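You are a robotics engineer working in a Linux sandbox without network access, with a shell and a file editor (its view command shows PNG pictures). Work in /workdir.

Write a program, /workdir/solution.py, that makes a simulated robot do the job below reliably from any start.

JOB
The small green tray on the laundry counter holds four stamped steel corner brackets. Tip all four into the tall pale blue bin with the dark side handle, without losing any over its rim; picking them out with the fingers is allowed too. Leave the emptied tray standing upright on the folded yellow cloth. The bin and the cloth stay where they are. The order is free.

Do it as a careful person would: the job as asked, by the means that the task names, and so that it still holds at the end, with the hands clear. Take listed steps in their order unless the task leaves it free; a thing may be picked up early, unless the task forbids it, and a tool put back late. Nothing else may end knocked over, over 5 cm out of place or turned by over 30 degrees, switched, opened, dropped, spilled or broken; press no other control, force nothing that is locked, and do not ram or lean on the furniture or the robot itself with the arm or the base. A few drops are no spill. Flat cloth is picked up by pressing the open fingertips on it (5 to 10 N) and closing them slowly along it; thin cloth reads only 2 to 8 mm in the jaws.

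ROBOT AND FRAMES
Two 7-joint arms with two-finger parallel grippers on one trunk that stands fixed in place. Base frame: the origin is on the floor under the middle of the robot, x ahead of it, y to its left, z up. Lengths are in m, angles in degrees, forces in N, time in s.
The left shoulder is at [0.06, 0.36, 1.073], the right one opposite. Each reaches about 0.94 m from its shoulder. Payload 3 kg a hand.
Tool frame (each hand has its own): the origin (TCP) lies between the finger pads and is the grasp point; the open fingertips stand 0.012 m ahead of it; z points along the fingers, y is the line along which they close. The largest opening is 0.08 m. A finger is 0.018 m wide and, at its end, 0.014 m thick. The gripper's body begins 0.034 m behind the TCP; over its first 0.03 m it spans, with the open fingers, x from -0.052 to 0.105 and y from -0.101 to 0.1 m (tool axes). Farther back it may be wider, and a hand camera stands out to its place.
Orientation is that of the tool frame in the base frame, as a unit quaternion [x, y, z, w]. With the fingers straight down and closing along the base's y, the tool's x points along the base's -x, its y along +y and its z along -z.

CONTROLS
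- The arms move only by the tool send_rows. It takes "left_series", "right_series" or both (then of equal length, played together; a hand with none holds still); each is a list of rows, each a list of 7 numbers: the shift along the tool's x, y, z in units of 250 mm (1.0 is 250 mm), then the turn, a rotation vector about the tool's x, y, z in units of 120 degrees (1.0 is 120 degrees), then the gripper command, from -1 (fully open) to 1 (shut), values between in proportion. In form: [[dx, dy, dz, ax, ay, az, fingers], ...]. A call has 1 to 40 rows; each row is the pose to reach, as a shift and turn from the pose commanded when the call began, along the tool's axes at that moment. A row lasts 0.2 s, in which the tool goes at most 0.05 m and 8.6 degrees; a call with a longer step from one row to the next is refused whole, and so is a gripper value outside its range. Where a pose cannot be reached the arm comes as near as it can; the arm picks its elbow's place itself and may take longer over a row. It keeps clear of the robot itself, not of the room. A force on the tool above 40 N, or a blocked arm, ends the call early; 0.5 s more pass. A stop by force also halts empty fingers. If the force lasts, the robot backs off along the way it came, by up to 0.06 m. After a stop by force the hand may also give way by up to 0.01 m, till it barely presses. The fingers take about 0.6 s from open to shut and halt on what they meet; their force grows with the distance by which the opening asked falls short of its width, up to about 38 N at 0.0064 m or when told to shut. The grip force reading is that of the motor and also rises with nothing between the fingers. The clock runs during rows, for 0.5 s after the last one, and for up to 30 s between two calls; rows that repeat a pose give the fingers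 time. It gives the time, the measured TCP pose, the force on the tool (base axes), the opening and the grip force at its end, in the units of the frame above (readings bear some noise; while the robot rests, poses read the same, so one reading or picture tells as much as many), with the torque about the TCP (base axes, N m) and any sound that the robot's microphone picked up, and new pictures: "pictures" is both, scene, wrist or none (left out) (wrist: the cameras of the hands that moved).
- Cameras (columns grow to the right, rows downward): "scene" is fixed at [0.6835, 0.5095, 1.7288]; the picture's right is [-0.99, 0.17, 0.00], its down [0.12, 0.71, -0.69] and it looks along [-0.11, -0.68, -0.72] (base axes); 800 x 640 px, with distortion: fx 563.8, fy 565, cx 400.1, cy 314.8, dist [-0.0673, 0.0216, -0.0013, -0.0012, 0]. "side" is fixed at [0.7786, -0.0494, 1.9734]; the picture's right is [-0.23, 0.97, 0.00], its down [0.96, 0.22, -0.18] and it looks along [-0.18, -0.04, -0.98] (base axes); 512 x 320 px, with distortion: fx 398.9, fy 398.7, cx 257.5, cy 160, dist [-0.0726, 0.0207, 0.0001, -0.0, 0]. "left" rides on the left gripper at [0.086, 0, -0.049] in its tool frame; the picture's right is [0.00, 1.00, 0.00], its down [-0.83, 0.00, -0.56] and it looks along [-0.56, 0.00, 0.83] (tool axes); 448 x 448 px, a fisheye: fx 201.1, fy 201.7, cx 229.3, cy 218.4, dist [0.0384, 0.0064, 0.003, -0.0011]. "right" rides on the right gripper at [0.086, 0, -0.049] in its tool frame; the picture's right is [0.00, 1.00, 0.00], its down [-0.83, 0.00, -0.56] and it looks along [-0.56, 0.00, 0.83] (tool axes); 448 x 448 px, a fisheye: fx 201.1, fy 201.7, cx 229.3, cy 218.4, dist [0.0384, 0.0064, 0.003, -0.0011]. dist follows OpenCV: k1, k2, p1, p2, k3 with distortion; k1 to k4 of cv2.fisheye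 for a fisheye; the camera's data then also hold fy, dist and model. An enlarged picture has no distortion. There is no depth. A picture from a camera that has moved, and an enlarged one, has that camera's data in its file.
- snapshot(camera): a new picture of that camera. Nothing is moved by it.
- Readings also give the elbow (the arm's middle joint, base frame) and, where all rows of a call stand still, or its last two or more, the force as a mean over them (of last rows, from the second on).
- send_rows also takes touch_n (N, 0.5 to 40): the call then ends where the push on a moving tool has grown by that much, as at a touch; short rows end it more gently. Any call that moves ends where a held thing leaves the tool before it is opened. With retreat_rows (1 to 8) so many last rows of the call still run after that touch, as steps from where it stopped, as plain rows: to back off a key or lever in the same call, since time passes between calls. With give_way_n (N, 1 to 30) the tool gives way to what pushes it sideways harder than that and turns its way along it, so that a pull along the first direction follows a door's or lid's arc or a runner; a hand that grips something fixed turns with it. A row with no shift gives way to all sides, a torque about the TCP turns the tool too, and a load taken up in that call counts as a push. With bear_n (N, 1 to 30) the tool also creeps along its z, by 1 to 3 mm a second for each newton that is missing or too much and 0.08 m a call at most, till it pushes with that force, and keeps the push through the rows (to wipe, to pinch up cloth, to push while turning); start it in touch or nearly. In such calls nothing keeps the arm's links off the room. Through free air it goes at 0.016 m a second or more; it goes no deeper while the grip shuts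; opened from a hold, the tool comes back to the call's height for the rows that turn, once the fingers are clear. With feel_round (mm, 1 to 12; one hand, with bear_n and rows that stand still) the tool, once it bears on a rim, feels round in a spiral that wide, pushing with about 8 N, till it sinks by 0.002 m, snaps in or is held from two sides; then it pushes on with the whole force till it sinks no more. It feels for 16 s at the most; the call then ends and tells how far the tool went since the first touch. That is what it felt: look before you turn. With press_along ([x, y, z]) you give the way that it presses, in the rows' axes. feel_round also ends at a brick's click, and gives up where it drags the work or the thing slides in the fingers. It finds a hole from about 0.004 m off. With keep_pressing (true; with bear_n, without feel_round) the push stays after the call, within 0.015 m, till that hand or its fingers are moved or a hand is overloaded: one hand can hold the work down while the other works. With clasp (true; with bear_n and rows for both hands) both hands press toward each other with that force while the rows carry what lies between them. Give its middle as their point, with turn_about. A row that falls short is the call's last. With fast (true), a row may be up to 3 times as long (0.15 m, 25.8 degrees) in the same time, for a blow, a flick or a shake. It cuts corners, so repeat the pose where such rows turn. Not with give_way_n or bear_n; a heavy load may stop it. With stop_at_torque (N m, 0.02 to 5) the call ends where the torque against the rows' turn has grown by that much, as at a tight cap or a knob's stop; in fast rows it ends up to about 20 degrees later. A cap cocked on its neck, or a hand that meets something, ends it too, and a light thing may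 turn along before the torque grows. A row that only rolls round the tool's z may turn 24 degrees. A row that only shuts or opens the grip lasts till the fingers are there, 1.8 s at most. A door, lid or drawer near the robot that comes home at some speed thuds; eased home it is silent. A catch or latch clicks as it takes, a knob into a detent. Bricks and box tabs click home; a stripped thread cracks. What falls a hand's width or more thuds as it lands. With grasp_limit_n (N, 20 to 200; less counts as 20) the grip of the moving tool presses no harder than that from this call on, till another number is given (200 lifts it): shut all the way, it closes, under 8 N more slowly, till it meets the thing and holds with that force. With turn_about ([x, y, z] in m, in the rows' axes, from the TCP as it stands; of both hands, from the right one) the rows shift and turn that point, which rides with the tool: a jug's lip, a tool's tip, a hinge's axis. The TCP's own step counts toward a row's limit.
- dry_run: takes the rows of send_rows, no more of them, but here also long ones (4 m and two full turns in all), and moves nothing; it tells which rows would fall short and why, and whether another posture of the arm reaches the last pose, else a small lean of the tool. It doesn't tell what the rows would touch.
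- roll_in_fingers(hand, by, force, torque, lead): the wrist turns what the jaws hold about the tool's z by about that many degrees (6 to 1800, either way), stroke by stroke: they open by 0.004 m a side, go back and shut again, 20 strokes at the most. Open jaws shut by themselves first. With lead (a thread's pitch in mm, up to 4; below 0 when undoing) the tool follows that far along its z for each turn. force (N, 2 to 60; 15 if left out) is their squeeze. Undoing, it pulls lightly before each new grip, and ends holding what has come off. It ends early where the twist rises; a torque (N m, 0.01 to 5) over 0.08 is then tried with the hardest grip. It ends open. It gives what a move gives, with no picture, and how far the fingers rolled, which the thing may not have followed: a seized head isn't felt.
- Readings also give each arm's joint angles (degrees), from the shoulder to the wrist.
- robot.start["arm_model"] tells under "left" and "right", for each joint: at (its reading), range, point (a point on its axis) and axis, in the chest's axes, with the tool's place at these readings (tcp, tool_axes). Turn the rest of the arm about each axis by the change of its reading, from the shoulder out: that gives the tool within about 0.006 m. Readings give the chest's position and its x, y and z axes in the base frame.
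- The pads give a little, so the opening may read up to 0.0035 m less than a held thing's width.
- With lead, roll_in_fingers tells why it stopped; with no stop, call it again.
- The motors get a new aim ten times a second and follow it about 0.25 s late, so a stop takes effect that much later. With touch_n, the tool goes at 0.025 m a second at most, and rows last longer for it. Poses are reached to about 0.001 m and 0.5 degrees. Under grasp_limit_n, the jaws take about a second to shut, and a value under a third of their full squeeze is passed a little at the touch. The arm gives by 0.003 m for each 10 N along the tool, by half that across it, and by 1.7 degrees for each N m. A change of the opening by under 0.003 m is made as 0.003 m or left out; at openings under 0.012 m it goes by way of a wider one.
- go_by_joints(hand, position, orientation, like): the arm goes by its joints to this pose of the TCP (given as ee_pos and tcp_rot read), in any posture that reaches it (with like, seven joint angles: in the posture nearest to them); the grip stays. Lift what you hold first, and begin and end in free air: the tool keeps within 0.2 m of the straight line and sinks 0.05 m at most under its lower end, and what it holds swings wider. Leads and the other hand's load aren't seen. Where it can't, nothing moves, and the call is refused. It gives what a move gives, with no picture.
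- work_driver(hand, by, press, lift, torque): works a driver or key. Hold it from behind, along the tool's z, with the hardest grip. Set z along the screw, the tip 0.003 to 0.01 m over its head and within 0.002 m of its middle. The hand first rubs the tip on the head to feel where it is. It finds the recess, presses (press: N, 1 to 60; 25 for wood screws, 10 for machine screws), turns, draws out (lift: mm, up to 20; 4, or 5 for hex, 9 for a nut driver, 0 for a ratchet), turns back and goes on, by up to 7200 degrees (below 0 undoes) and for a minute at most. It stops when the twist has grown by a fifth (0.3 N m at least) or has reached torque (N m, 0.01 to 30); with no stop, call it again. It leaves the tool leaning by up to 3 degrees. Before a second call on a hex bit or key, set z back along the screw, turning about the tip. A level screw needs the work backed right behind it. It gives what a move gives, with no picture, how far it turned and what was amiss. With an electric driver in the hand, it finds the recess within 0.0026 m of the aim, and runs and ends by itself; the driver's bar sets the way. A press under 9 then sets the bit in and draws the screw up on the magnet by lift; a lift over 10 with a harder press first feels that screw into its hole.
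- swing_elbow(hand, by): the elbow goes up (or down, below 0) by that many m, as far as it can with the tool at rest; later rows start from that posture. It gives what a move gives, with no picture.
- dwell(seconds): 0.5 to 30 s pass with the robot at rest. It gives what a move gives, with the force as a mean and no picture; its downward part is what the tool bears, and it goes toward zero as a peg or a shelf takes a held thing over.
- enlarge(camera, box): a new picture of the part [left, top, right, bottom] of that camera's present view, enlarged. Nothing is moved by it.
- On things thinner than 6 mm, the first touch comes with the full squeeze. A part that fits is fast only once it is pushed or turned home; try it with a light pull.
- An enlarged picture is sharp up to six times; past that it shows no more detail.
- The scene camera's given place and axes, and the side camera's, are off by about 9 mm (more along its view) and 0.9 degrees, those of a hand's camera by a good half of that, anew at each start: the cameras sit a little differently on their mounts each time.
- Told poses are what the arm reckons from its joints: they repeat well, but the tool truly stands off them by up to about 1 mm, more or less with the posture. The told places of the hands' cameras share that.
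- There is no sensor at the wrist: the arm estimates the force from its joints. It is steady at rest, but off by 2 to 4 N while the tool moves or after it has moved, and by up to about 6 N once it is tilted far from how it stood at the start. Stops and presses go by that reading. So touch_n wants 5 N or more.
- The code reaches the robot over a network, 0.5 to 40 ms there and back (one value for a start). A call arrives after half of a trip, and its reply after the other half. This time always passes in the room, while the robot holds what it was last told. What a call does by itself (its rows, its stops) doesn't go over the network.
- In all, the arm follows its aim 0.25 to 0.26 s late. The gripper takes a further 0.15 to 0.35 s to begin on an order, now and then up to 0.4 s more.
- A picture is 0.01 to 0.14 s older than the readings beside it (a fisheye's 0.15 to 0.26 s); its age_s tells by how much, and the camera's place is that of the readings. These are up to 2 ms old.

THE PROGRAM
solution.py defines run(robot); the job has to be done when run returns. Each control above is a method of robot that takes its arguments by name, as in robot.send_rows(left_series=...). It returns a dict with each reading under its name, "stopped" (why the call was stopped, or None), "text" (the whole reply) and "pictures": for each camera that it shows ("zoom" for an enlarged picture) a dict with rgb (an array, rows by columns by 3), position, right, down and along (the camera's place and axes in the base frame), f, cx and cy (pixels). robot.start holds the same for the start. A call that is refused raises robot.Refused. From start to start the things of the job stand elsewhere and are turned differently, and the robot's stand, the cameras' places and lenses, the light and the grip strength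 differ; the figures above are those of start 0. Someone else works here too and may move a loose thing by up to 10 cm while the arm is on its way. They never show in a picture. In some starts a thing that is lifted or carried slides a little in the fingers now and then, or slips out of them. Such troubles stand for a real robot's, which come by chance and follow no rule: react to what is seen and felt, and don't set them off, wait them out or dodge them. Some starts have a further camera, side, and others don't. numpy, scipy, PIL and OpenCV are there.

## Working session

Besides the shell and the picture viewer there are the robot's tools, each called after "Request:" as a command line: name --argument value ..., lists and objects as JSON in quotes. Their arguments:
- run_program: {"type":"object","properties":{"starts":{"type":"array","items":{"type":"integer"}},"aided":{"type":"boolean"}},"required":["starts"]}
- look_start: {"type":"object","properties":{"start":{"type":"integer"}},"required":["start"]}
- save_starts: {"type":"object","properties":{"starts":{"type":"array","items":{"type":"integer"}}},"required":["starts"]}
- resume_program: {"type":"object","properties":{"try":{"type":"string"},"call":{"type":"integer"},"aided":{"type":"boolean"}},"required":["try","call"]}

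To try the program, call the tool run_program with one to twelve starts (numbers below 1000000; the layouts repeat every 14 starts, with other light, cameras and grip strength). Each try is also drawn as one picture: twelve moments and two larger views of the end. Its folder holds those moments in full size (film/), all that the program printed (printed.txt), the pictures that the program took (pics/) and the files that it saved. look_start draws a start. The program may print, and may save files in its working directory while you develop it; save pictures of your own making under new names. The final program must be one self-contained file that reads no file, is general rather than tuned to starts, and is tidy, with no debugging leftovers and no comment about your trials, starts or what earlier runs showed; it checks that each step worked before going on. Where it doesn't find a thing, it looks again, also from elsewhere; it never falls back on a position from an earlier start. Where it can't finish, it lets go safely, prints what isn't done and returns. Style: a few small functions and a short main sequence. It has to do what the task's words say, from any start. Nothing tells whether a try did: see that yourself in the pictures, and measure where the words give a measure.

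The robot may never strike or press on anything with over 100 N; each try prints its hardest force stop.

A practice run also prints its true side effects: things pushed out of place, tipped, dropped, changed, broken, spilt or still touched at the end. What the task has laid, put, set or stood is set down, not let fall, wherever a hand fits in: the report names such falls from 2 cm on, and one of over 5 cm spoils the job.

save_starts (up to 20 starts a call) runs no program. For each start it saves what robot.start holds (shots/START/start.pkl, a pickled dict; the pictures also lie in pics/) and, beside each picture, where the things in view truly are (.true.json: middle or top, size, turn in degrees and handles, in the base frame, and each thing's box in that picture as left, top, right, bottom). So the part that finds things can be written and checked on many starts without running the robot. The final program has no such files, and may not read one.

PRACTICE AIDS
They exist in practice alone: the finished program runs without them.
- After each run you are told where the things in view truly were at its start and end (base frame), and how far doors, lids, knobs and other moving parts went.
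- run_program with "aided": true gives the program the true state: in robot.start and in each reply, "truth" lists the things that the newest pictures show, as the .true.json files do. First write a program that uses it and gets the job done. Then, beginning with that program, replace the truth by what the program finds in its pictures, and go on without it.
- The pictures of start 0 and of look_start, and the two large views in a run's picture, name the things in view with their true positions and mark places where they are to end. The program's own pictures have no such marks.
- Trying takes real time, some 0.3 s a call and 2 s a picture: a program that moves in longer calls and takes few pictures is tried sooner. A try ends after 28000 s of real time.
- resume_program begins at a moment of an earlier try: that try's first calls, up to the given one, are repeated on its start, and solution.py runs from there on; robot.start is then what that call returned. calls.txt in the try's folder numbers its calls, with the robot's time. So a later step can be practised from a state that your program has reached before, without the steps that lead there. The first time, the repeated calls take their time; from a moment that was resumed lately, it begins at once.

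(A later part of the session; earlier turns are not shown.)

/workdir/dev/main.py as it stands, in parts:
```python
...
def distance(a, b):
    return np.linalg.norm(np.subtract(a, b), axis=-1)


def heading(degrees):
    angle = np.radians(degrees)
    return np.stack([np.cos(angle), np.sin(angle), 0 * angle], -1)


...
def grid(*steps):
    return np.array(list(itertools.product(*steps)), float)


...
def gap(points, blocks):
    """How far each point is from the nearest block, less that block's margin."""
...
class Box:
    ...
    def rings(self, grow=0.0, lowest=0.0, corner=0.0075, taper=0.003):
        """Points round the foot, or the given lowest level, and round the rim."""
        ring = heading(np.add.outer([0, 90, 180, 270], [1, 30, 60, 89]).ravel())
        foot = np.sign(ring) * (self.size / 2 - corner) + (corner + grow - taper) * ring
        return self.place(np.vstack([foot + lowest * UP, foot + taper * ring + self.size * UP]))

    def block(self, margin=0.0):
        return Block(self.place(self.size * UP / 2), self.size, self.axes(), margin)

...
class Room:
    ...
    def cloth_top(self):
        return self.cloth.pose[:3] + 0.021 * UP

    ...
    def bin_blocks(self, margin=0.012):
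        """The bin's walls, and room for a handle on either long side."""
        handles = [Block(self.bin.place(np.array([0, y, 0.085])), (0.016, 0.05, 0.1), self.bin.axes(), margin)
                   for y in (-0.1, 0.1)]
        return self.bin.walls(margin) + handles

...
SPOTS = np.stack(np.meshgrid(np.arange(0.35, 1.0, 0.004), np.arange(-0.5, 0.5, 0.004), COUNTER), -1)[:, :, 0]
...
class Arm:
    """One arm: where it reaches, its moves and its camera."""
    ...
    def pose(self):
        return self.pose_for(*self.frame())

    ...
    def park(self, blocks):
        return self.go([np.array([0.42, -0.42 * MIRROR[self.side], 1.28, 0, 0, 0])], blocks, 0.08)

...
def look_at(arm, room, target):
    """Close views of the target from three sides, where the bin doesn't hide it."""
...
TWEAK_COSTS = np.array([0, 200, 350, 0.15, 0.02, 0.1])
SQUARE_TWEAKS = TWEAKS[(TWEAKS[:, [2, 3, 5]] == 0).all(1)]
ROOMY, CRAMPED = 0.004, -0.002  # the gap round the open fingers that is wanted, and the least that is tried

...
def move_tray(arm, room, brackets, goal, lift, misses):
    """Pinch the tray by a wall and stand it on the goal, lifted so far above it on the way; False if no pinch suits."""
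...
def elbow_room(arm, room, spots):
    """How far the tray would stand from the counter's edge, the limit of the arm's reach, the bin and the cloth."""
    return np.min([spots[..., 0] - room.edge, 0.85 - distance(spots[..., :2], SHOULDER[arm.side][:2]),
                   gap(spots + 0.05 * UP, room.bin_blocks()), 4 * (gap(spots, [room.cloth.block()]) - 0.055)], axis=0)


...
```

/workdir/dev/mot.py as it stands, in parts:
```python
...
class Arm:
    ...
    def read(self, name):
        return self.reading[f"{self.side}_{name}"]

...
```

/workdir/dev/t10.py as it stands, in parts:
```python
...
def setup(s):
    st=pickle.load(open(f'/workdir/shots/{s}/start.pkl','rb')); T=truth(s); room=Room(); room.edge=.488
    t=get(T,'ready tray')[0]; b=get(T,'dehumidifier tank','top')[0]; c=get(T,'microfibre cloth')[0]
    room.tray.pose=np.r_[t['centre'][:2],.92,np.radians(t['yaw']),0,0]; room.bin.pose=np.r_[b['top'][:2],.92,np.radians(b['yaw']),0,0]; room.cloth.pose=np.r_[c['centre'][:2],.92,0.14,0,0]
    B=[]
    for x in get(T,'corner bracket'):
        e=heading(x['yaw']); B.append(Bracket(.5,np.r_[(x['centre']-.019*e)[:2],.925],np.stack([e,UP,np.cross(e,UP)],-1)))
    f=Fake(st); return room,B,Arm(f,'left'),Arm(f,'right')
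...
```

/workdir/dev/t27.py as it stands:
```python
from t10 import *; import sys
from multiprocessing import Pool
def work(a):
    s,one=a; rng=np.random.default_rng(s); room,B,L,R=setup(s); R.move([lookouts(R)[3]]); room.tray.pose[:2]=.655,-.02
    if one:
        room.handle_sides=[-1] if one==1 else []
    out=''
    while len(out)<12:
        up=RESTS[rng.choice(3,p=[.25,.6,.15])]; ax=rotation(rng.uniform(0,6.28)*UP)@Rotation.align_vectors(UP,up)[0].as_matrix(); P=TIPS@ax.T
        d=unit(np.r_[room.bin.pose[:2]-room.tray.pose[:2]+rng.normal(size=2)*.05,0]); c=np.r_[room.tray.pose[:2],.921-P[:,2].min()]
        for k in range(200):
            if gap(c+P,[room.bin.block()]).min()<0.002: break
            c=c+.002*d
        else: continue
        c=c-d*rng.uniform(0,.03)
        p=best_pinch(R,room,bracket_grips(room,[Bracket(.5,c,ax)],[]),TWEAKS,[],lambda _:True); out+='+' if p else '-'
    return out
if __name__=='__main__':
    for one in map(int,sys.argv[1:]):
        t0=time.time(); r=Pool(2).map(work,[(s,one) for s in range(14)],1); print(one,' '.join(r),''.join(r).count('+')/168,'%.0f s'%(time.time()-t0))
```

Request:
run_program --starts '[47,48,49,50,51,52,53,54,55,56,57,58]' --aided true

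```text
start 47: the program ran to its end; ended at 250 s after 167 calls; force stops 0; side effects: none; picture: runs/014_start47/film.png
truly, at the start (base frame, m): corner bracket middle [0.82, -0.062, 0.944], turned 81.0 degrees; dehumidifier tank top [0.627, -0.269, 0.924], turned 77.0 degrees; corner bracket middle [0.77, -0.054, 0.944], turned 81.0 degrees; corner bracket middle [0.812, -0.112, 0.944], turned 81.0 degrees; corner bracket middle [0.762, -0.104, 0.944], turned 81.0 degrees; ready tray middle [0.791, -0.083, 0.932], turned 171.0 degrees; microfibre cloth middle [0.692, 0.212, 0.931], its own corners [[0.776, 0.321, 0.923], [0.766, 0.325, 0.928], [0.764, 0.324, 0.934], [0.778, 0.302, 0.941]], 28% lying open; first element switch middle [0.818, -0.425, 1.34], turned to 50.0 degrees (shut 0.0, open 50.0); dehumidifier tank middle [0.651, -0.275, 0.995], turned 77.0 degrees; boiler temperature dial middle [0.815, -0.47, 1.455], turned to 90.0 degrees (shut 0.0, open 180.0); second element switch middle [0.818, -0.495, 1.34], turned to 50.0 degrees (shut 0.0, open 50.0)
truly, at the end (base frame, m): corner bracket middle [0.604, -0.254, 0.932], turned -55.0 degrees; dehumidifier tank top [0.627, -0.269, 0.924], turned 77.0 degrees; corner bracket middle [0.602, -0.26, 0.944], turned -43.0 degrees; corner bracket middle [0.667, -0.271, 0.932], turned 89.0 degrees; corner bracket middle [0.644, -0.249, 0.932], turned 38.0 degrees; ready tray middle [0.687, 0.202, 0.954], turned 170.0 degrees; microfibre cloth middle [0.692, 0.212, 0.931], its own corners [[0.776, 0.321, 0.923], [0.766, 0.325, 0.928], [0.764, 0.324, 0.934], [0.778, 0.302, 0.941]], 28% lying open; dehumidifier tank middle [0.652, -0.275, 0.995], turned 77.0 degrees; first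 element switch middle [0.818, -0.425, 1.34], turned to 50.0 degrees (shut 0.0, open 50.0); second element switch middle [0.818, -0.495, 1.34], turned to 50.0 degrees (shut 0.0, open 50.0); main breaker middle [0.318, -0.814, 1.377], turned to 50.0 degrees (shut 0.0, open 50.0); loop shut-off valve middle [0.698, -0.662, 1.494], turned to 90.0 degrees (shut 0.0, open 90.0); boiler temperature dial middle [0.815, -0.47, 1.455], turned to 90.0 degrees (shut 0.0, open 180.0); boot corner breaker middle [0.362, -0.813, 1.461], turned to 50.0 degrees (shut 0.0, open 50.0); pump speed dial middle [0.807, -0.623, 1.3], turned to 60.0 degrees (shut 0.0, open 120.0); smoke alarms breaker middle [0.298, -0.813, 1.434], turned to 50.0 degrees (shut 0.0, open 50.0)
truly, parts that move: first element switch turns from 0 (shut) to 50 (open) degrees: 50 at the start, 50 to 50 on the way, 50 at the end; boiler temperature dial turns from 0 (shut) to 180 (open) degrees: 90 at the start, 90 to 90 on the way, 90 at the end; second element switch turns from 0 (shut) to 50 (open) degrees: 50 at the start, 50 to 50 on the way, 50 at the end; pump speed dial turns from 0 (shut) to 120 (open) degrees: 60 at the start, 60 to 60 on the way, 60 at the end; boot corner breaker turns from 0 (shut) to 50 (open) degrees: 50 at the start, 50 to 50 on the way, 50 at the end; sewing table breaker turns from 0 (shut) to 50 (open) degrees: 50 at the start, 50 to 50 on the way, 50 at the end; attic breaker turns from 0 (shut) to 50 (open) degrees: 50 at the start, 50 to 50 on the way, 50 at the end; main breaker turns from 0 (shut) to 50 (open) degrees: 50 at the start, 50 to 50 on the way, 50 at the end

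start 48: the program ran to its end; ended at 253 s after 165 calls; force stops 0; side effects: none; picture: runs/014_start48/film.png
truly, at the start (base frame, m): corner bracket middle [0.821, 0.001, 0.944], turned 12.0 degrees; dehumidifier tank top [0.667, -0.254, 0.924], turned 141.0 degrees; corner bracket middle [0.81, 0.05, 0.944], turned 12.0 degrees; corner bracket middle [0.772, -0.009, 0.944], turned 12.0 degrees; corner bracket middle [0.761, 0.04, 0.944], turned 12.0 degrees; ready tray middle [0.791, 0.021, 0.932], turned 102.0 degrees; microfibre cloth middle [0.692, 0.212, 0.931], its own corners [[0.776, 0.321, 0.923], [0.766, 0.325, 0.928], [0.764, 0.324, 0.934], [0.778, 0.302, 0.941]], 28% lying open
truly, at the end (base frame, m): corner bracket middle [0.671, -0.297, 0.932], turned -17.0 degrees; dehumidifier tank top [0.667, -0.254, 0.924], turned 141.0 degrees; corner bracket middle [0.685, -0.251, 0.944], turned -3.0 degrees; corner bracket middle [0.677, -0.294, 0.944], turned 163.0 degrees; corner bracket middle [0.639, -0.25, 0.944], turned -70.0 degrees; ready tray middle [0.69, 0.207, 0.954], turned 102.0 degrees; microfibre cloth middle [0.692, 0.212, 0.931], its own corners [[0.776, 0.321, 0.923], [0.766, 0.325, 0.928], [0.764, 0.324, 0.934], [0.778, 0.302, 0.941]], 28% lying open; first element switch middle [0.818, -0.425, 1.34], turned to 50.0 degrees (shut 0.0, open 50.0); dehumidifier tank middle [0.683, -0.235, 0.995], turned 141.0 degrees
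truly, parts that move: first element switch turns from 0 (shut) to 50 (open) degrees: 50 at the start, 50 to 50 on the way, 50 at the end; pump speed dial turns from 0 (shut) to 120 (open) degrees: 60 at the start, 60 to 60 on the way, 60 at the end

start 49: the program ran to its end; ended at 259 s after 181 calls; force stops 0; side effects: none; picture: runs/014_start49/film.png
truly, at the start (base frame, m): corner bracket middle [0.58, -0.198, 0.944], turned 162.0 degrees; dehumidifier tank top [0.79, -0.268, 0.924], turned -172.0 degrees; corner bracket middle [0.565, -0.246, 0.944], turned 162.0 degrees; corner bracket middle [0.628, -0.214, 0.944], turned 162.0 degrees; corner bracket middle [0.612, -0.262, 0.944], turned 162.0 degrees; ready tray middle [0.596, -0.23, 0.932], turned -108.0 degrees; microfibre cloth middle [0.692, 0.162, 0.931], its own corners [[0.776, 0.271, 0.923], [0.766, 0.275, 0.928], [0.764, 0.274, 0.934], [0.778, 0.252, 0.941]], 28% lying open; first element switch middle [0.818, -0.475, 1.34], turned to 50.0 degrees (shut 0.0, open 50.0); boiler temperature dial middle [0.815, -0.52, 1.455], turned to 90.0 degrees (shut 0.0, open 180.0); second element switch middle [0.818, -0.545, 1.34], turned to 50.0 degrees (shut 0.0, open 50.0)
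truly, at the end (base frame, m): corner bracket middle [0.831, -0.25, 0.932], turned 99.0 degrees; dehumidifier tank top [0.79, -0.268, 0.924], turned -172.0 degrees; corner bracket middle [0.816, -0.23, 0.931], turned 134.0 degrees; corner bracket middle [0.733, -0.253, 0.932], turned 42.0 degrees; corner bracket middle [0.748, -0.254, 0.932], turned 14.0 degrees; ready tray middle [0.687, 0.139, 0.954], turned -109.0 degrees; microfibre cloth middle [0.692, 0.162, 0.931], its own corners [[0.776, 0.271, 0.923], [0.766, 0.275, 0.928], [0.764, 0.274, 0.934], [0.778, 0.252, 0.941]], 28% lying open; first element switch middle [0.818, -0.475, 1.34], turned to 50.0 degrees (shut 0.0, open 50.0); second element switch middle [0.818, -0.545, 1.34], turned to 50.0 degrees (shut 0.0, open 50.0); boiler temperature dial middle [0.815, -0.52, 1.455], turned to 90.0 degrees (shut 0.0, open 180.0)
truly, parts that move: first element switch turns from 0 (shut) to 50 (open) degrees: 50 at the start, 50 to 50 on the way, 50 at the end; boiler temperature dial turns from 0 (shut) to 180 (open) degrees: 90 at the start, 90 to 90 on the way, 90 at the end; second element switch turns from 0 (shut) to 50 (open) degrees: 50 at the start, 50 to 50 on the way, 50 at the end; pump speed dial turns from 0 (shut) to 120 (open) degrees: 60 at the start, 60 to 60 on the way, 60 at the end

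start 50: the program ran to its end; ended at 215 s after 146 calls; force stops 0; side effects: none; picture: runs/014_start50/film.png
truly, at the start (base frame, m): corner bracket middle [0.576, 0.0, 0.944], turned -121.0 degrees; dehumidifier tank top [0.689, -0.218, 0.924], turned 0.0 degrees; corner bracket middle [0.619, -0.025, 0.944], turned -121.0 degrees; corner bracket middle [0.601, 0.043, 0.944], turned -121.0 degrees; corner bracket middle [0.644, 0.018, 0.944], turned -121.0 degrees; ready tray middle [0.61, 0.009, 0.932], turned -31.0 degrees; microfibre cloth middle [0.692, 0.212, 0.931], its own corners [[0.776, 0.321, 0.923], [0.766, 0.325, 0.928], [0.764, 0.324, 0.934], [0.778, 0.302, 0.941]], 28% lying open; first element switch middle [0.818, -0.425, 1.34], turned to 50.0 degrees (shut 0.0, open 50.0); dehumidifier tank middle [0.689, -0.243, 0.995], turned 0.0 degrees
truly, at the end (base frame, m): corner bracket middle [0.671, -0.259, 0.932], turned 132.0 degrees; dehumidifier tank top [0.689, -0.218, 0.924], turned 0.0 degrees; corner bracket middle [0.713, -0.227, 0.944], turned -108.0 degrees; corner bracket middle [0.67, -0.212, 0.944], turned 152.0 degrees; corner bracket middle [0.64, -0.184, 0.926], turned -2.0 degrees; ready tray middle [0.687, 0.205, 0.954], turned -31.0 degrees; microfibre cloth middle [0.692, 0.212, 0.931], its own corners [[0.776, 0.321, 0.923], [0.766, 0.325, 0.928], [0.764, 0.324, 0.934], [0.778, 0.302, 0.941]], 28% lying open; first element switch middle [0.818, -0.425, 1.34], turned to 50.0 degrees (shut 0.0, open 50.0); dehumidifier tank middle [0.689, -0.243, 0.995], turned 0.0 degrees
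truly, parts that move: first element switch turns from 0 (shut) to 50 (open) degrees: 50 at the start, 50 to 50 on the way, 50 at the end

start 51: the program ran to its end; ended at 250 s after 167 calls; force stops 0; side effects: none; picture: runs/014_start51/film.png
truly, at the start (base frame, m): corner bracket middle [0.795, -0.07, 0.944], turned 81.0 degrees; dehumidifier tank top [0.582, -0.278, 0.924], turned -175.0 degrees; corner bracket middle [0.745, -0.062, 0.944], turned 81.0 degrees; corner bracket middle [0.787, -0.12, 0.944], turned 81.0 degrees; corner bracket middle [0.737, -0.112, 0.944], turned 81.0 degrees; ready tray middle [0.766, -0.091, 0.932], turned 171.0 degrees; microfibre cloth middle [0.692, 0.162, 0.931], its own corners [[0.776, 0.271, 0.923], [0.766, 0.275, 0.928], [0.764, 0.274, 0.934], [0.778, 0.252, 0.941]], 28% lying open; dehumidifier tank middle [0.58, -0.253, 0.995], turned -175.0 degrees; boiler temperature dial middle [0.815, -0.52, 1.455], turned to 90.0 degrees (shut 0.0, open 180.0)
truly, at the end (base frame, m): corner bracket middle [0.531, -0.253, 0.932], turned -158.0 degrees; dehumidifier tank top [0.582, -0.278, 0.924], turned -175.0 degrees; corner bracket middle [0.599, -0.283, 0.944], turned 0.0 degrees; corner bracket middle [0.628, -0.218, 0.944], turned 105.0 degrees; corner bracket middle [0.615, -0.232, 0.927], turned -122.0 degrees; ready tray middle [0.688, 0.155, 0.954], turned 170.0 degrees; microfibre cloth middle [0.692, 0.162, 0.931], its own corners [[0.776, 0.271, 0.923], [0.766, 0.275, 0.928], [0.764, 0.274, 0.934], [0.778, 0.252, 0.941]], 28% lying open; dehumidifier tank middle [0.58, -0.253, 0.995], turned -175.0 degrees; boiler temperature dial middle [0.815, -0.52, 1.455], turned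 to 90.0 degrees (shut 0.0, open 180.0)
truly, parts that move: boiler temperature dial turns from 0 (shut) to 180 (open) degrees: 90 at the start, 90 to 90 on the way, 90 at the end

start 52: the program ran to its end; ended at 261 s after 185 calls; force stops 0; side effects: none; picture: runs/014_start52/film.png
truly, at the start (base frame, m): corner bracket middle [0.72, -0.046, 0.944], turned 78.0 degrees; dehumidifier tank top [0.587, -0.304, 0.924], turned -159.0 degrees; corner bracket middle [0.671, -0.035, 0.944], turned 78.0 degrees; corner bracket middle [0.709, -0.095, 0.944], turned 78.0 degrees; corner bracket middle [0.66, -0.084, 0.944], turned 78.0 degrees; ready tray middle [0.69, -0.065, 0.932], turned 168.0 degrees; microfibre cloth middle [0.692, 0.162, 0.931], its own corners [[0.776, 0.271, 0.923], [0.766, 0.275, 0.928], [0.764, 0.274, 0.934], [0.778, 0.252, 0.941]], 28% lying open; first element switch middle [0.818, -0.475, 1.34], turned to 50.0 degrees (shut 0.0, open 50.0); dehumidifier tank middle [0.578, -0.281, 0.995], turned -159.0 degrees; boiler temperature dial middle [0.815, -0.52, 1.455], turned to 90.0 degrees (shut 0.0, open 180.0); second element switch middle [0.818, -0.545, 1.34], turned to 50.0 degrees (shut 0.0, open 50.0)
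truly, at the end (base frame, m): corner bracket middle [0.65, -0.307, 0.944], turned 5.0 degrees; dehumidifier tank top [0.587, -0.304, 0.924], turned -159.0 degrees; corner bracket middle [0.561, -0.318, 0.944], turned 7.0 degrees; corner bracket middle [0.586, -0.284, 0.944], turned 88.0 degrees; corner bracket middle [0.615, -0.251, 0.932], turned -156.0 degrees; ready tray middle [0.687, 0.156, 0.954], turned 169.0 degrees; microfibre cloth middle [0.692, 0.162, 0.931], its own corners [[0.776, 0.271, 0.923], [0.766, 0.275, 0.928], [0.764, 0.274, 0.934], [0.778, 0.252, 0.941]], 28% lying open; dehumidifier tank middle [0.578, -0.281, 0.995], turned -159.0 degrees; first element switch middle [0.818, -0.475, 1.34], turned to 50.0 degrees (shut 0.0, open 50.0); second element switch middle [0.818, -0.545, 1.34], turned to 50.0 degrees (shut 0.0, open 50.0); boiler temperature dial middle [0.815, -0.52, 1.455], turned to 90.0 degrees (shut 0.0, open 180.0)
truly, parts that move: first element switch turns from 0 (shut) to 50 (open) degrees: 50 at the start, 50 to 50 on the way, 50 at the end; boiler temperature dial turns from 0 (shut) to 180 (open) degrees: 90 at the start, 90 to 90 on the way, 90 at the end; second element switch turns from 0 (shut) to 50 (open) degrees: 50 at the start, 50 to 50 on the way, 50 at the end

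start 53: the program ran to its end; ended at 264 s after 174 calls; force stops 0; side effects: none; picture: runs/014_start53/film.png
truly, at the start (base frame, m): corner bracket middle [0.628, -0.037, 0.944], turned 22.0 degrees; dehumidifier tank top [0.797, -0.217, 0.924], turned -177.0 degrees; corner bracket middle [0.609, 0.009, 0.944], turned 22.0 degrees; corner bracket middle [0.581, -0.056, 0.944], turned 22.0 degrees; corner bracket middle [0.562, -0.01, 0.944], turned 22.0 degrees; ready tray middle [0.595, -0.023, 0.932], turned 112.0 degrees; microfibre cloth middle [0.692, 0.212, 0.931], its own corners [[0.776, 0.321, 0.923], [0.766, 0.325, 0.928], [0.764, 0.324, 0.934], [0.778, 0.302, 0.941]], 28% lying open; first element switch middle [0.818, -0.425, 1.34], turned to 50.0 degrees (shut 0.0, open 50.0)
truly, at the end (base frame, m): corner bracket middle [0.721, -0.173, 0.944], turned 98.0 degrees; dehumidifier tank top [0.796, -0.217, 0.924], turned -177.0 degrees; corner bracket middle [0.768, -0.258, 0.932], turned -146.0 degrees; corner bracket middle [0.78, -0.191, 0.944], turned 114.0 degrees; corner bracket middle [0.831, -0.217, 0.944], turned -4.0 degrees; ready tray middle [0.688, 0.207, 0.954], turned 112.0 degrees; microfibre cloth middle [0.692, 0.212, 0.931], its own corners [[0.776, 0.321, 0.923], [0.766, 0.325, 0.928], [0.764, 0.324, 0.934], [0.778, 0.302, 0.941]], 28% lying open; first element switch middle [0.818, -0.425, 1.34], turned to 50.0 degrees (shut 0.0, open 50.0); second element switch middle [0.818, -0.495, 1.34], turned to 50.0 degrees (shut 0.0, open 50.0); pump speed dial middle [0.807, -0.623, 1.3], turned to 60.0 degrees (shut 0.0, open 120.0)
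truly, parts that move: first element switch turns from 0 (shut) to 50 (open) degrees: 50 at the start, 50 to 50 on the way, 50 at the end; second element switch turns from 0 (shut) to 50 (open) degrees: 50 at the start, 50 to 50 on the way, 50 at the end; pump speed dial turns from 0 (shut) to 120 (open) degrees: 60 at the start, 60 to 60 on the way, 60 at the end

start 54: the program ran to its end; ended at 244 s after 165 calls; force stops 0; side effects: none; picture: runs/014_start54/film.png
truly, at the start (base frame, m): corner bracket middle [0.565, 0.021, 0.944], turned -146.0 degrees; dehumidifier tank top [0.688, -0.284, 0.924], turned -89.0 degrees; corner bracket middle [0.593, -0.021, 0.944], turned -146.0 degrees; corner bracket middle [0.607, 0.049, 0.944], turned -146.0 degrees; corner bracket middle [0.635, 0.007, 0.944], turned -146.0 degrees; ready tray middle [0.6, 0.014, 0.932], turned -56.0 degrees; microfibre cloth middle [0.692, 0.212, 0.931], its own corners [[0.776, 0.321, 0.923], [0.766, 0.325, 0.928], [0.764, 0.324, 0.934], [0.778, 0.302, 0.941]], 28% lying open
truly, at the end (base frame, m): corner bracket middle [0.666, -0.289, 0.944], turned 179.0 degrees; dehumidifier tank top [0.688, -0.284, 0.924], turned -89.0 degrees; corner bracket middle [0.648, -0.252, 0.944], turned 79.0 degrees; corner bracket middle [0.659, -0.205, 0.932], turned 134.0 degrees; corner bracket middle [0.66, -0.246, 0.946], turned 79.0 degrees; ready tray middle [0.693, 0.21, 0.954], turned -56.0 degrees; microfibre cloth middle [0.692, 0.212, 0.931], its own corners [[0.776, 0.321, 0.923], [0.766, 0.325, 0.928], [0.764, 0.324, 0.934], [0.778, 0.302, 0.941]], 28% lying open; dehumidifier tank middle [0.663, -0.284, 0.995], turned -89.0 degrees

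start 55: the program ran to its end; ended at 257 s after 174 calls; force stops 0; side effects: none; picture: runs/014_start55/film.png
truly, at the start (base frame, m): corner bracket middle [0.625, -0.036, 0.944], turned 12.0 degrees; dehumidifier tank top [0.804, -0.217, 0.924], turned -50.0 degrees; corner bracket middle [0.616, 0.013, 0.944], turned 12.0 degrees; corner bracket middle [0.576, -0.045, 0.944], turned 12.0 degrees; corner bracket middle [0.567, 0.004, 0.944], turned 12.0 degrees; ready tray middle [0.596, -0.016, 0.932], turned 102.0 degrees; microfibre cloth middle [0.692, 0.212, 0.931], its own corners [[0.776, 0.321, 0.923], [0.766, 0.325, 0.928], [0.764, 0.324, 0.934], [0.778, 0.302, 0.941]], 28% lying open; first element switch middle [0.818, -0.425, 1.34], turned to 50.0 degrees (shut 0.0, open 50.0); second element switch middle [0.818, -0.495, 1.34], turned to 50.0 degrees (shut 0.0, open 50.0); boiler temperature dial middle [0.815, -0.47, 1.455], turned to 90.0 degrees (shut 0.0, open 180.0); dehumidifier tank middle [0.785, -0.233, 0.995], turned -50.0 degrees
truly, at the end (base frame, m): corner bracket middle [0.845, -0.217, 0.944], turned -4.0 degrees; dehumidifier tank top [0.804, -0.217, 0.924], turned -50.0 degrees; corner bracket middle [0.734, -0.217, 0.932], turned 171.0 degrees; corner bracket middle [0.828, -0.252, 0.932], turned -8.0 degrees; corner bracket middle [0.797, -0.193, 0.932], turned 32.0 degrees; ready tray middle [0.688, 0.209, 0.954], turned 102.0 degrees; microfibre cloth middle [0.692, 0.212, 0.931], its own corners [[0.776, 0.321, 0.923], [0.766, 0.325, 0.928], [0.764, 0.324, 0.934], [0.778, 0.302, 0.941]], 28% lying open; first element switch middle [0.818, -0.425, 1.34], turned to 50.0 degrees (shut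 0.0, open 50.0); second element switch middle [0.818, -0.495, 1.34], turned to 50.0 degrees (shut 0.0, open 50.0); boiler temperature dial middle [0.815, -0.47, 1.455], turned to 90.0 degrees (shut 0.0, open 180.0); pump speed dial middle [0.807, -0.623, 1.3], turned to 60.0 degrees (shut 0.0, open 120.0)
truly, parts that move: first element switch turns from 0 (shut) to 50 (open) degrees: 50 at the start, 50 to 50 on the way, 50 at the end; second element switch turns from 0 (shut) to 50 (open) degrees: 50 at the start, 50 to 50 on the way, 50 at the end; boiler temperature dial turns from 0 (shut) to 180 (open) degrees: 90 at the start, 90 to 90 on the way, 90 at the end; pump speed dial turns from 0 (shut) to 120 (open) degrees: 60 at the start, 60 to 60 on the way, 60 at the end

start 56: the program ran to its end; ended at 250 s after 165 calls; force stops 0; side effects: none; picture: runs/014_start56/film.png
truly, at the start (base frame, m): corner bracket middle [0.698, -0.005, 0.944], turned -145.0 degrees; dehumidifier tank top [0.79, -0.289, 0.924], turned 165.0 degrees; corner bracket middle [0.727, -0.046, 0.944], turned -145.0 degrees; corner bracket middle [0.739, 0.024, 0.944], turned -145.0 degrees; corner bracket middle [0.768, -0.017, 0.944], turned -145.0 degrees; ready tray middle [0.733, -0.011, 0.932], turned -55.0 degrees; microfibre cloth middle [0.692, 0.212, 0.931], its own corners [[0.776, 0.321, 0.923], [0.766, 0.325, 0.928], [0.764, 0.324, 0.934], [0.778, 0.302, 0.941]], 28% lying open; first element switch middle [0.818, -0.425, 1.34], turned to 50.0 degrees (shut 0.0, open 50.0)
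truly, at the end (base frame, m): corner bracket middle [0.836, -0.259, 0.932], turned -25.0 degrees; dehumidifier tank top [0.79, -0.289, 0.924], turned 165.0 degrees; corner bracket middle [0.819, -0.269, 0.932], turned 73.0 degrees; corner bracket middle [0.78, -0.257, 0.944], turned -9.0 degrees; corner bracket middle [0.806, -0.322, 0.932], turned -95.0 degrees; ready tray middle [0.69, 0.209, 0.954], turned -55.0 degrees; microfibre cloth middle [0.692, 0.212, 0.931], its own corners [[0.776, 0.321, 0.923], [0.766, 0.325, 0.928], [0.764, 0.324, 0.934], [0.778, 0.302, 0.941]], 28% lying open; first element switch middle [0.818, -0.425, 1.34], turned to 50.0 degrees (shut 0.0, open 50.0)
truly, parts that move: first element switch turns from 0 (shut) to 50 (open) degrees: 50 at the start, 50 to 50 on the way, 50 at the end; pump speed dial turns from 0 (shut) to 120 (open) degrees: 60 at the start, 60 to 60 on the way, 60 at the end

start 57: the program ran to its end; ended at 243 s after 165 calls; force stops 0; side effects: none; picture: runs/014_start57/film.png
truly, at the start (base frame, m): corner bracket middle [0.737, -0.037, 0.944], turned 18.0 degrees; dehumidifier tank top [0.67, -0.28, 0.924], turned -99.0 degrees; corner bracket middle [0.722, 0.01, 0.944], turned 18.0 degrees; corner bracket middle [0.69, -0.052, 0.944], turned 18.0 degrees; corner bracket middle [0.675, -0.005, 0.944], turned 18.0 degrees; ready tray middle [0.706, -0.021, 0.932], turned 108.0 degrees; microfibre cloth middle [0.692, 0.212, 0.931], its own corners [[0.776, 0.321, 0.923], [0.766, 0.325, 0.928], [0.764, 0.324, 0.934], [0.778, 0.302, 0.941]], 28% lying open; dehumidifier tank middle [0.646, -0.276, 0.995], turned -99.0 degrees; first element switch middle [0.818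, -0.425, 1.34], turned to 50.0 degrees (shut 0.0, open 50.0)
truly, at the end (base frame, m): corner bracket middle [0.69, -0.279, 0.944], turned 2.0 degrees; dehumidifier tank top [0.67, -0.28, 0.924], turned -99.0 degrees; corner bracket middle [0.71, -0.248, 0.932], turned 67.0 degrees; corner bracket middle [0.715, -0.336, 0.926], turned -114.0 degrees; corner bracket middle [0.711, -0.297, 0.944], turned -77.0 degrees; ready tray middle [0.689, 0.208, 0.954], turned 108.0 degrees; microfibre cloth middle [0.692, 0.212, 0.931], its own corners [[0.776, 0.321, 0.923], [0.766, 0.325, 0.928], [0.764, 0.324, 0.934], [0.778, 0.302, 0.941]], 28% lying open; first element switch middle [0.818, -0.425, 1.34], turned to 50.0 degrees (shut 0.0, open 50.0); dehumidifier tank middle [0.646, -0.276, 0.995], turned -99.0 degrees; main breaker middle [0.318, -0.814, 1.377], turned to 50.0 degrees (shut 0.0, open 50.0); loop shut-off valve middle [0.698, -0.662, 1.494], turned to 90.0 degrees (shut 0.0, open 90.0)
truly, parts that move: first element switch turns from 0 (shut) to 50 (open) degrees: 50 at the start, 50 to 50 on the way, 50 at the end; loop shut-off valve turns from 0 (shut) to 90 (open) degrees: 90 at the start, 90 to 90 on the way, 90 at the end; main breaker turns from 0 (shut) to 50 (open) degrees: 50 at the start, 50 to 50 on the way, 50 at the end

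start 58: the program ran to its end; ended at 342 s after 238 calls; force stops 0; side effects: none; picture: runs/014_start58/film.png
truly, at the start (base frame, m): corner bracket middle [0.674, 0.004, 0.944], turned -98.0 degrees; dehumidifier tank top [0.763, -0.253, 0.924], turned -98.0 degrees; corner bracket middle [0.724, -0.002, 0.944], turned -98.0 degrees; corner bracket middle [0.68, 0.054, 0.944], turned -98.0 degrees; corner bracket middle [0.73, 0.048, 0.944], turned -97.0 degrees; ready tray middle [0.702, 0.026, 0.932], turned -8.0 degrees; microfibre cloth middle [0.692, 0.212, 0.931], its own corners [[0.776, 0.321, 0.923], [0.766, 0.325, 0.928], [0.764, 0.324, 0.934], [0.778, 0.302, 0.941]], 28% lying open; first element switch middle [0.818, -0.425, 1.34], turned to 50.0 degrees (shut 0.0, open 50.0)
truly, at the end (base frame, m): corner bracket middle [0.792, -0.258, 0.944], turned 170.0 degrees; dehumidifier tank top [0.763, -0.253, 0.924], turned -98.0 degrees; corner bracket middle [0.722, -0.252, 0.932], turned -46.0 degrees; corner bracket middle [0.762, -0.228, 0.944], turned 162.0 degrees; corner bracket middle [0.742, -0.273, 0.932], turned -30.0 degrees; ready tray middle [0.688, 0.207, 0.954], turned -8.0 degrees; microfibre cloth middle [0.692, 0.212, 0.931], its own corners [[0.776, 0.321, 0.923], [0.766, 0.325, 0.928], [0.764, 0.324, 0.934], [0.778, 0.302, 0.941]], 28% lying open; first element switch middle [0.818, -0.425, 1.34], turned to 50.0 degrees (shut 0.0, open 50.0); second element switch middle [0.818, -0.495, 1.34], turned to 50.0 degrees (shut 0.0, open 50.0); loop shut-off valve middle [0.698, -0.662, 1.494], turned to 90.0 degrees (shut 0.0, open 90.0); boiler temperature dial middle [0.815, -0.47, 1.455], turned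 to 90.0 degrees (shut 0.0, open 180.0); pump speed dial middle [0.807, -0.623, 1.3], turned to 60.0 degrees (shut 0.0, open 120.0)
truly, parts that move: first element switch turns from 0 (shut) to 50 (open) degrees: 50 at the start, 50 to 50 on the way, 50 at the end; second element switch turns from 0 (shut) to 50 (open) degrees: 50 at the start, 50 to 50 on the way, 50 at the end; boiler temperature dial turns from 0 (shut) to 180 (open) degrees: 90 at the start, 90 to 90 on the way, 90 at the end; pump speed dial turns from 0 (shut) to 120 (open) degrees: 60 at the start, 60 to 60 on the way, 60 at the end; loop shut-off valve turns from 0 (shut) to 90 (open) degrees: 90 at the start, 90 to 90 on the way, 90 at the end; main breaker turns from 0 (shut) to 50 (open) degrees: 50 at the start, 50 to 50 on the way, 50 at the end
```

```bash
cd /workdir; python dev/digest.py 014_ | grep -v -E "^[0-9]+ L[0-9]+ at.*\+$|real|move_tray .* True" | cut -c1-250 | head -70; cat > dev/inside.py <<'E'
import sys,numpy as np
# each line: name  bin x y yaw  then four x y
for l in sys.stdin:
    n,*v=l.split(); v=np.array(v,float); a=np.radians(v[2]); R=np.array([[np.cos(a),-np.sin(a)],[np.sin(a),np.cos(a)]])
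    m=(np.array([.085,.075])-np.abs((v[3:].reshape(-1,2)-v[:2])@R)).min(1); print(n,'mm inside the outer wall:',(m*1000).round(),'OK' if m.min()>0 else 'OUT')
E
python dev/inside.py <<'E'
47 .627 -.269 77 .604 -.254 .602 -.26 .667 -.271 .644 -.249
48 .667 -.254 141 .671 -.297 .685 -.251 .677 -.294 .639 -.25
49 .79 -.268 -172 .831 -.25 .816 -.23 .733 -.253 .748 -.254
50 .689 -.218 0 .671 -.259 .713 -.227 .67 -.212 .64 -.184
51 .582 -.278 -175 .531 -.253 .599 -.283 .628 -.218 .615 -.232
52 .587 -.304 -159 .65 -.307 .561 -.318 .586 -.284 .615 -.251
53 .796 -.217 -177 .721 -.173 .768 -.258 .78 -.191 .831 -.217
54 .688 -.284 -89 .666 -.289 .648 -.252 .659 -.205 .66 -.246
55 .804 -.217 -50 .845 -.217 .734 -.217 .828 -.252 .797 -.193
56 .79 -.289 165 .836 -.259 .819 -.269 .78 -.257 .806 -.322
57 .67 -.28 -99 .69 -.279 .71 -.248 .715 -.336 .711 -.297
58 .763 -.253 -98 .792 -.258 .722 -.252 .762 -.228 .742 -.273
E
```

```text
== 014_start47
31 L0 at [ 0.79 -0.08]: 0.49/1 0.48/1 0.45/1 0.37/1
== 014_start48
30 L0 at [0.79 0.02]: 0.49/1 0.46/0 0.46/1 0.44/1
== 014_start49
17 fit_box yellow 4 views [0.675 0.164 0.92 ] [98. 0. 0.] err [-17. 2.] -90
29 L0 at [ 0.6 -0.23]: 0.61/1 0.54/1 0.45/1 0.44/1
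239 ! #165 row 12 (left hand): the held thing left the tool [] [0.7193, 0.2073, 0.982] [1.2, 1.5, 0.4] 0.0
== 014_start50
16 fit_box yellow 4 views [0.686 0.195 0.92 ] [98. 0. 0.] err [ -6. -17.] -90
== 014_start51
16 fit_box yellow 4 views [0.689 0.145 0.92 ] [98. 0. 0.] err [ -3. -17.] -90
28 L0 at [ 0.77 -0.09]: 0.57/0 0.53/1 0.52/2 0.49/1
== 014_start52
189 in_place green False 58.2
189 take #128 False width 0.0178
211 ! #147 row 4 (left hand): the held thing left the tool [] [0.6473, 0.0002, 0.9826] [0.9, -1.0, 0.5] 0.0
== 014_start53
30 L0 at [ 0.59 -0.02]: 0.51/1 0.48/1 0.44/1 0.41/1
== 014_start54
30 L0 at [0.6 0.01]: 0.55/0 0.55/1 0.50/1 0.47/1
== 014_start55
16 fit_box yellow 4 views [0.683 0.194 0.92 ] [98. 0. 0.] err [ -9. -18.] 90
29 L0 at [ 0.6 -0.02]: 0.55/0 0.51/1 0.45/1 0.42/1
== 014_start56
30 L0 at [ 0.73 -0.01]: 0.57/0 0.53/0 0.46/1 0.45/1
== 014_start57
29 L0 at [ 0.71 -0.02]: 0.50/1 0.50/1 0.45/1 0.44/1
== 014_start58
30 L0 at [0.7 0.03]: 0.53/0 0.53/0 0.51/1 0.48/1
275 ! #184 row 5 (left hand): the held thing left the tool [] [0.6732, 0.0988, 0.9823] [-0.2, -0.4, 0.1] 0.0
294 in_place green False 31.0
294 take #202 False width 0.0181
47 mm inside the outer wall: [49. 49. 36. 62.] OK
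48 mm inside the outer wall: [44. 61. 50. 60.] OK
49 mm inside the outer wall: [42. 41. 31. 45.] OK
50 mm inside the outer wall: [34. 61. 66. 36.] OK
51 mm inside the outer wall: [36. 69. 19. 32.] OK
52 mm inside the outer wall: [27. 56. 56. 36.] OK
53 mm inside the outer wall: [12. 36. 48. 50.] OK
54 mm inside the outer wall: [53. 36.  6. 47.] OK
55 mm inside the outer wall: [44. 21. 43. 62.] OK
56 mm inside the outer wall: [34. 48. 47. 47.] OK
57 mm inside the outer wall: [55. 40. 22. 32.] OK
58 mm inside the outer wall: [46. 34. 60. 57.] OK
```

```bash
cd /workdir; for r in runs/014_*; do grep -E "fit_box (green|yellow)" $r/out.txt | tail -2 | sed -E 's/.*views \[([^]]*)\] \[([^]]*)\].*/\1 (\2)/' | tr '\n' '|'; echo; done; cat > dev/t28.py <<'E'
from t10 import *; import sys
from multiprocessing import Pool
Arm.close_view=lambda s,t:s.pose(); main.tray_moved=lambda *a:False
def work(s):
    rng=np.random.default_rng(s); out=[]
    room,B,L,R=setup(s); here=room.tray.pose[:3].copy()
    spots = SPOTS[(SPOTS[..., 1] > room.bin.pose[1]) & (SPOTS[..., 1] < room.cloth.pose[1])]
    goal = spots[np.argmax(elbow_room(R, room, spots) - 0.1 * distance(spots, here))]
    if elbow_room(R, room, goal) - elbow_room(R, room, here)<=.035: goal=here
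    for a in range(0,360,45):
        room,B,L,R=setup(s); room.tray.pose[:3]=goal+.1*heading(a); room.tray.pose[3]+=rng.uniform(-.5,.5)
        if gap(room.tray.rings(),[*room.bin_blocks(0)[:4],room.cloth.block()]).min()<0 or room.tray.pose[0]<.54: continue
        o=''
        for arm in (L,R):
            L.park([]); R.park([]); n=len(look_at(arm,room,room.tray.pose[:3])); ok=n>1 and move_tray(arm,room,[],room.cloth_top(),.022,[])
            o+='+' if ok else str(n)
        out.append(o if o[0]=='+' else o+str(room.tray.pose[:2].round(2)))
    return '%d %s'%(s,' '.join(out))
if __name__=='__main__': print('\n'.join(Pool(2).map(work,range(14),1)))
E
OMP_NUM_THREADS=1 timeout 500 python dev/t28.py
```

```text
0.687 0.202 0.939 (-11.  -0.  -0.)|0.686 0.205 0.92  (98.  0.  0.)|
0.691 0.208 0.939 (101.   0.  -0.)|0.689 0.206 0.92  (99.  0.  0.)|
0.687 0.138 0.939 (71. -0. -0.)|0.686 0.153 0.92  (98.  0.  0.)|
0.687 0.204 0.939 (149.   0.  -1.)|0.686 0.204 0.92  (98.  0.  0.)|
0.688 0.155 0.939 (-10.  -0.  -0.)|0.686 0.154 0.92  (98.  0.  0.)|
0.687 0.156 0.939 (-11.   0.   0.)|0.686 0.155 0.92  (99.  0.  0.)|
0.688 0.206 0.939 (113.   0.  -0.)|0.687 0.204 0.92  (99.  0.  0.)|
0.694 0.21  0.939 (124.   0.  -0.)|0.688 0.204 0.92  (99.  0.  0.)|
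0.688 0.209 0.939 (102.  -0.  -0.)|0.687 0.204 0.92  (99.  0.  0.)|
0.69 0.21 0.94 (125.   0.  -0.)|0.687 0.205 0.92  (99.  0.  0.)|
0.688 0.209 0.939 (108.   1.  -1.)|0.685 0.205 0.92  (99.  0.  0.)|
0.688 0.207 0.939 (-9.  0.  0.)|0.687 0.205 0.92  (99.  0.  0.)|
0 ++ ++ ++ ++ ++ ++
1 ++ ++ ++ ++ ++
2 ++ ++ ++ ++ ++ ++
3 ++ ++ ++ ++ ++ ++ ++
4 ++ ++ ++ +3 ++
5 ++ ++ ++ ++ +3 +3
6 ++ ++ ++ +3
7 ++ ++ ++ ++ 33[ 0.71 -0.11]
8 ++ ++ 33[ 0.68 -0.06]
9 ++ ++ 33[ 0.62 -0.11] ++
10 ++ ++ ++ ++
11 ++ ++ ++ ++ 33[ 0.72 -0.06]
12 ++ ++ ++ +3 ++
13 ++ ++ ++ ++
```

```bash
cd /workdir; python - <<'E'
s=open('dev/t27.py').read()
a=s.index("    if one:"); b=s.index("    out=''")
s=s[:a]+'''    TWEAKS=main.TWEAKS
    if one:
        TWEAKS=grid((0,-.007,.007), (0, -0.003, 0.003), (0, -0.004, -0.007), (0, -12, 12), np.arange(-36, 37, 12), np.arange(-45, 46, 15)); main.TWEAK_COSTS[0]=500
    if one==2: TWEAKS=grid((0,-.007,.007), (0, -0.003, 0.003), (0, -0.004, -0.007), (0, -12, 12), (0,-10,10,-20,20,-25,25,-36,36), np.arange(-45, 46, 15))
'''+s[b:]
open('dev/t27.py','w').write(s)
E
sed -i 's/\[:3000\]/[:MOST]/; s/^ROOMY, CRAMPED/MOST = 3000\nROOMY, CRAMPED/' dev/main.py; sed -i 's/^def work(a):/main.MOST=int(sys.argv.pop(1))\ndef work(a):/' dev/t27.py
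OMP_NUM_THREADS=1 timeout 570 python dev/t27.py 12000 0
```

```text
0 +++++++++-+- +-+++++-++-+ +++++++++++- -++-++-+++++ -+++++-+--++ -++++--+++-- ++-++++---++ +--+-++-+-++ -------+--+- +---+------- -++--+--+-+- -+++-+++++++ +++++--++++- ++++++++++++ 0.6488095238095238 332 s
```

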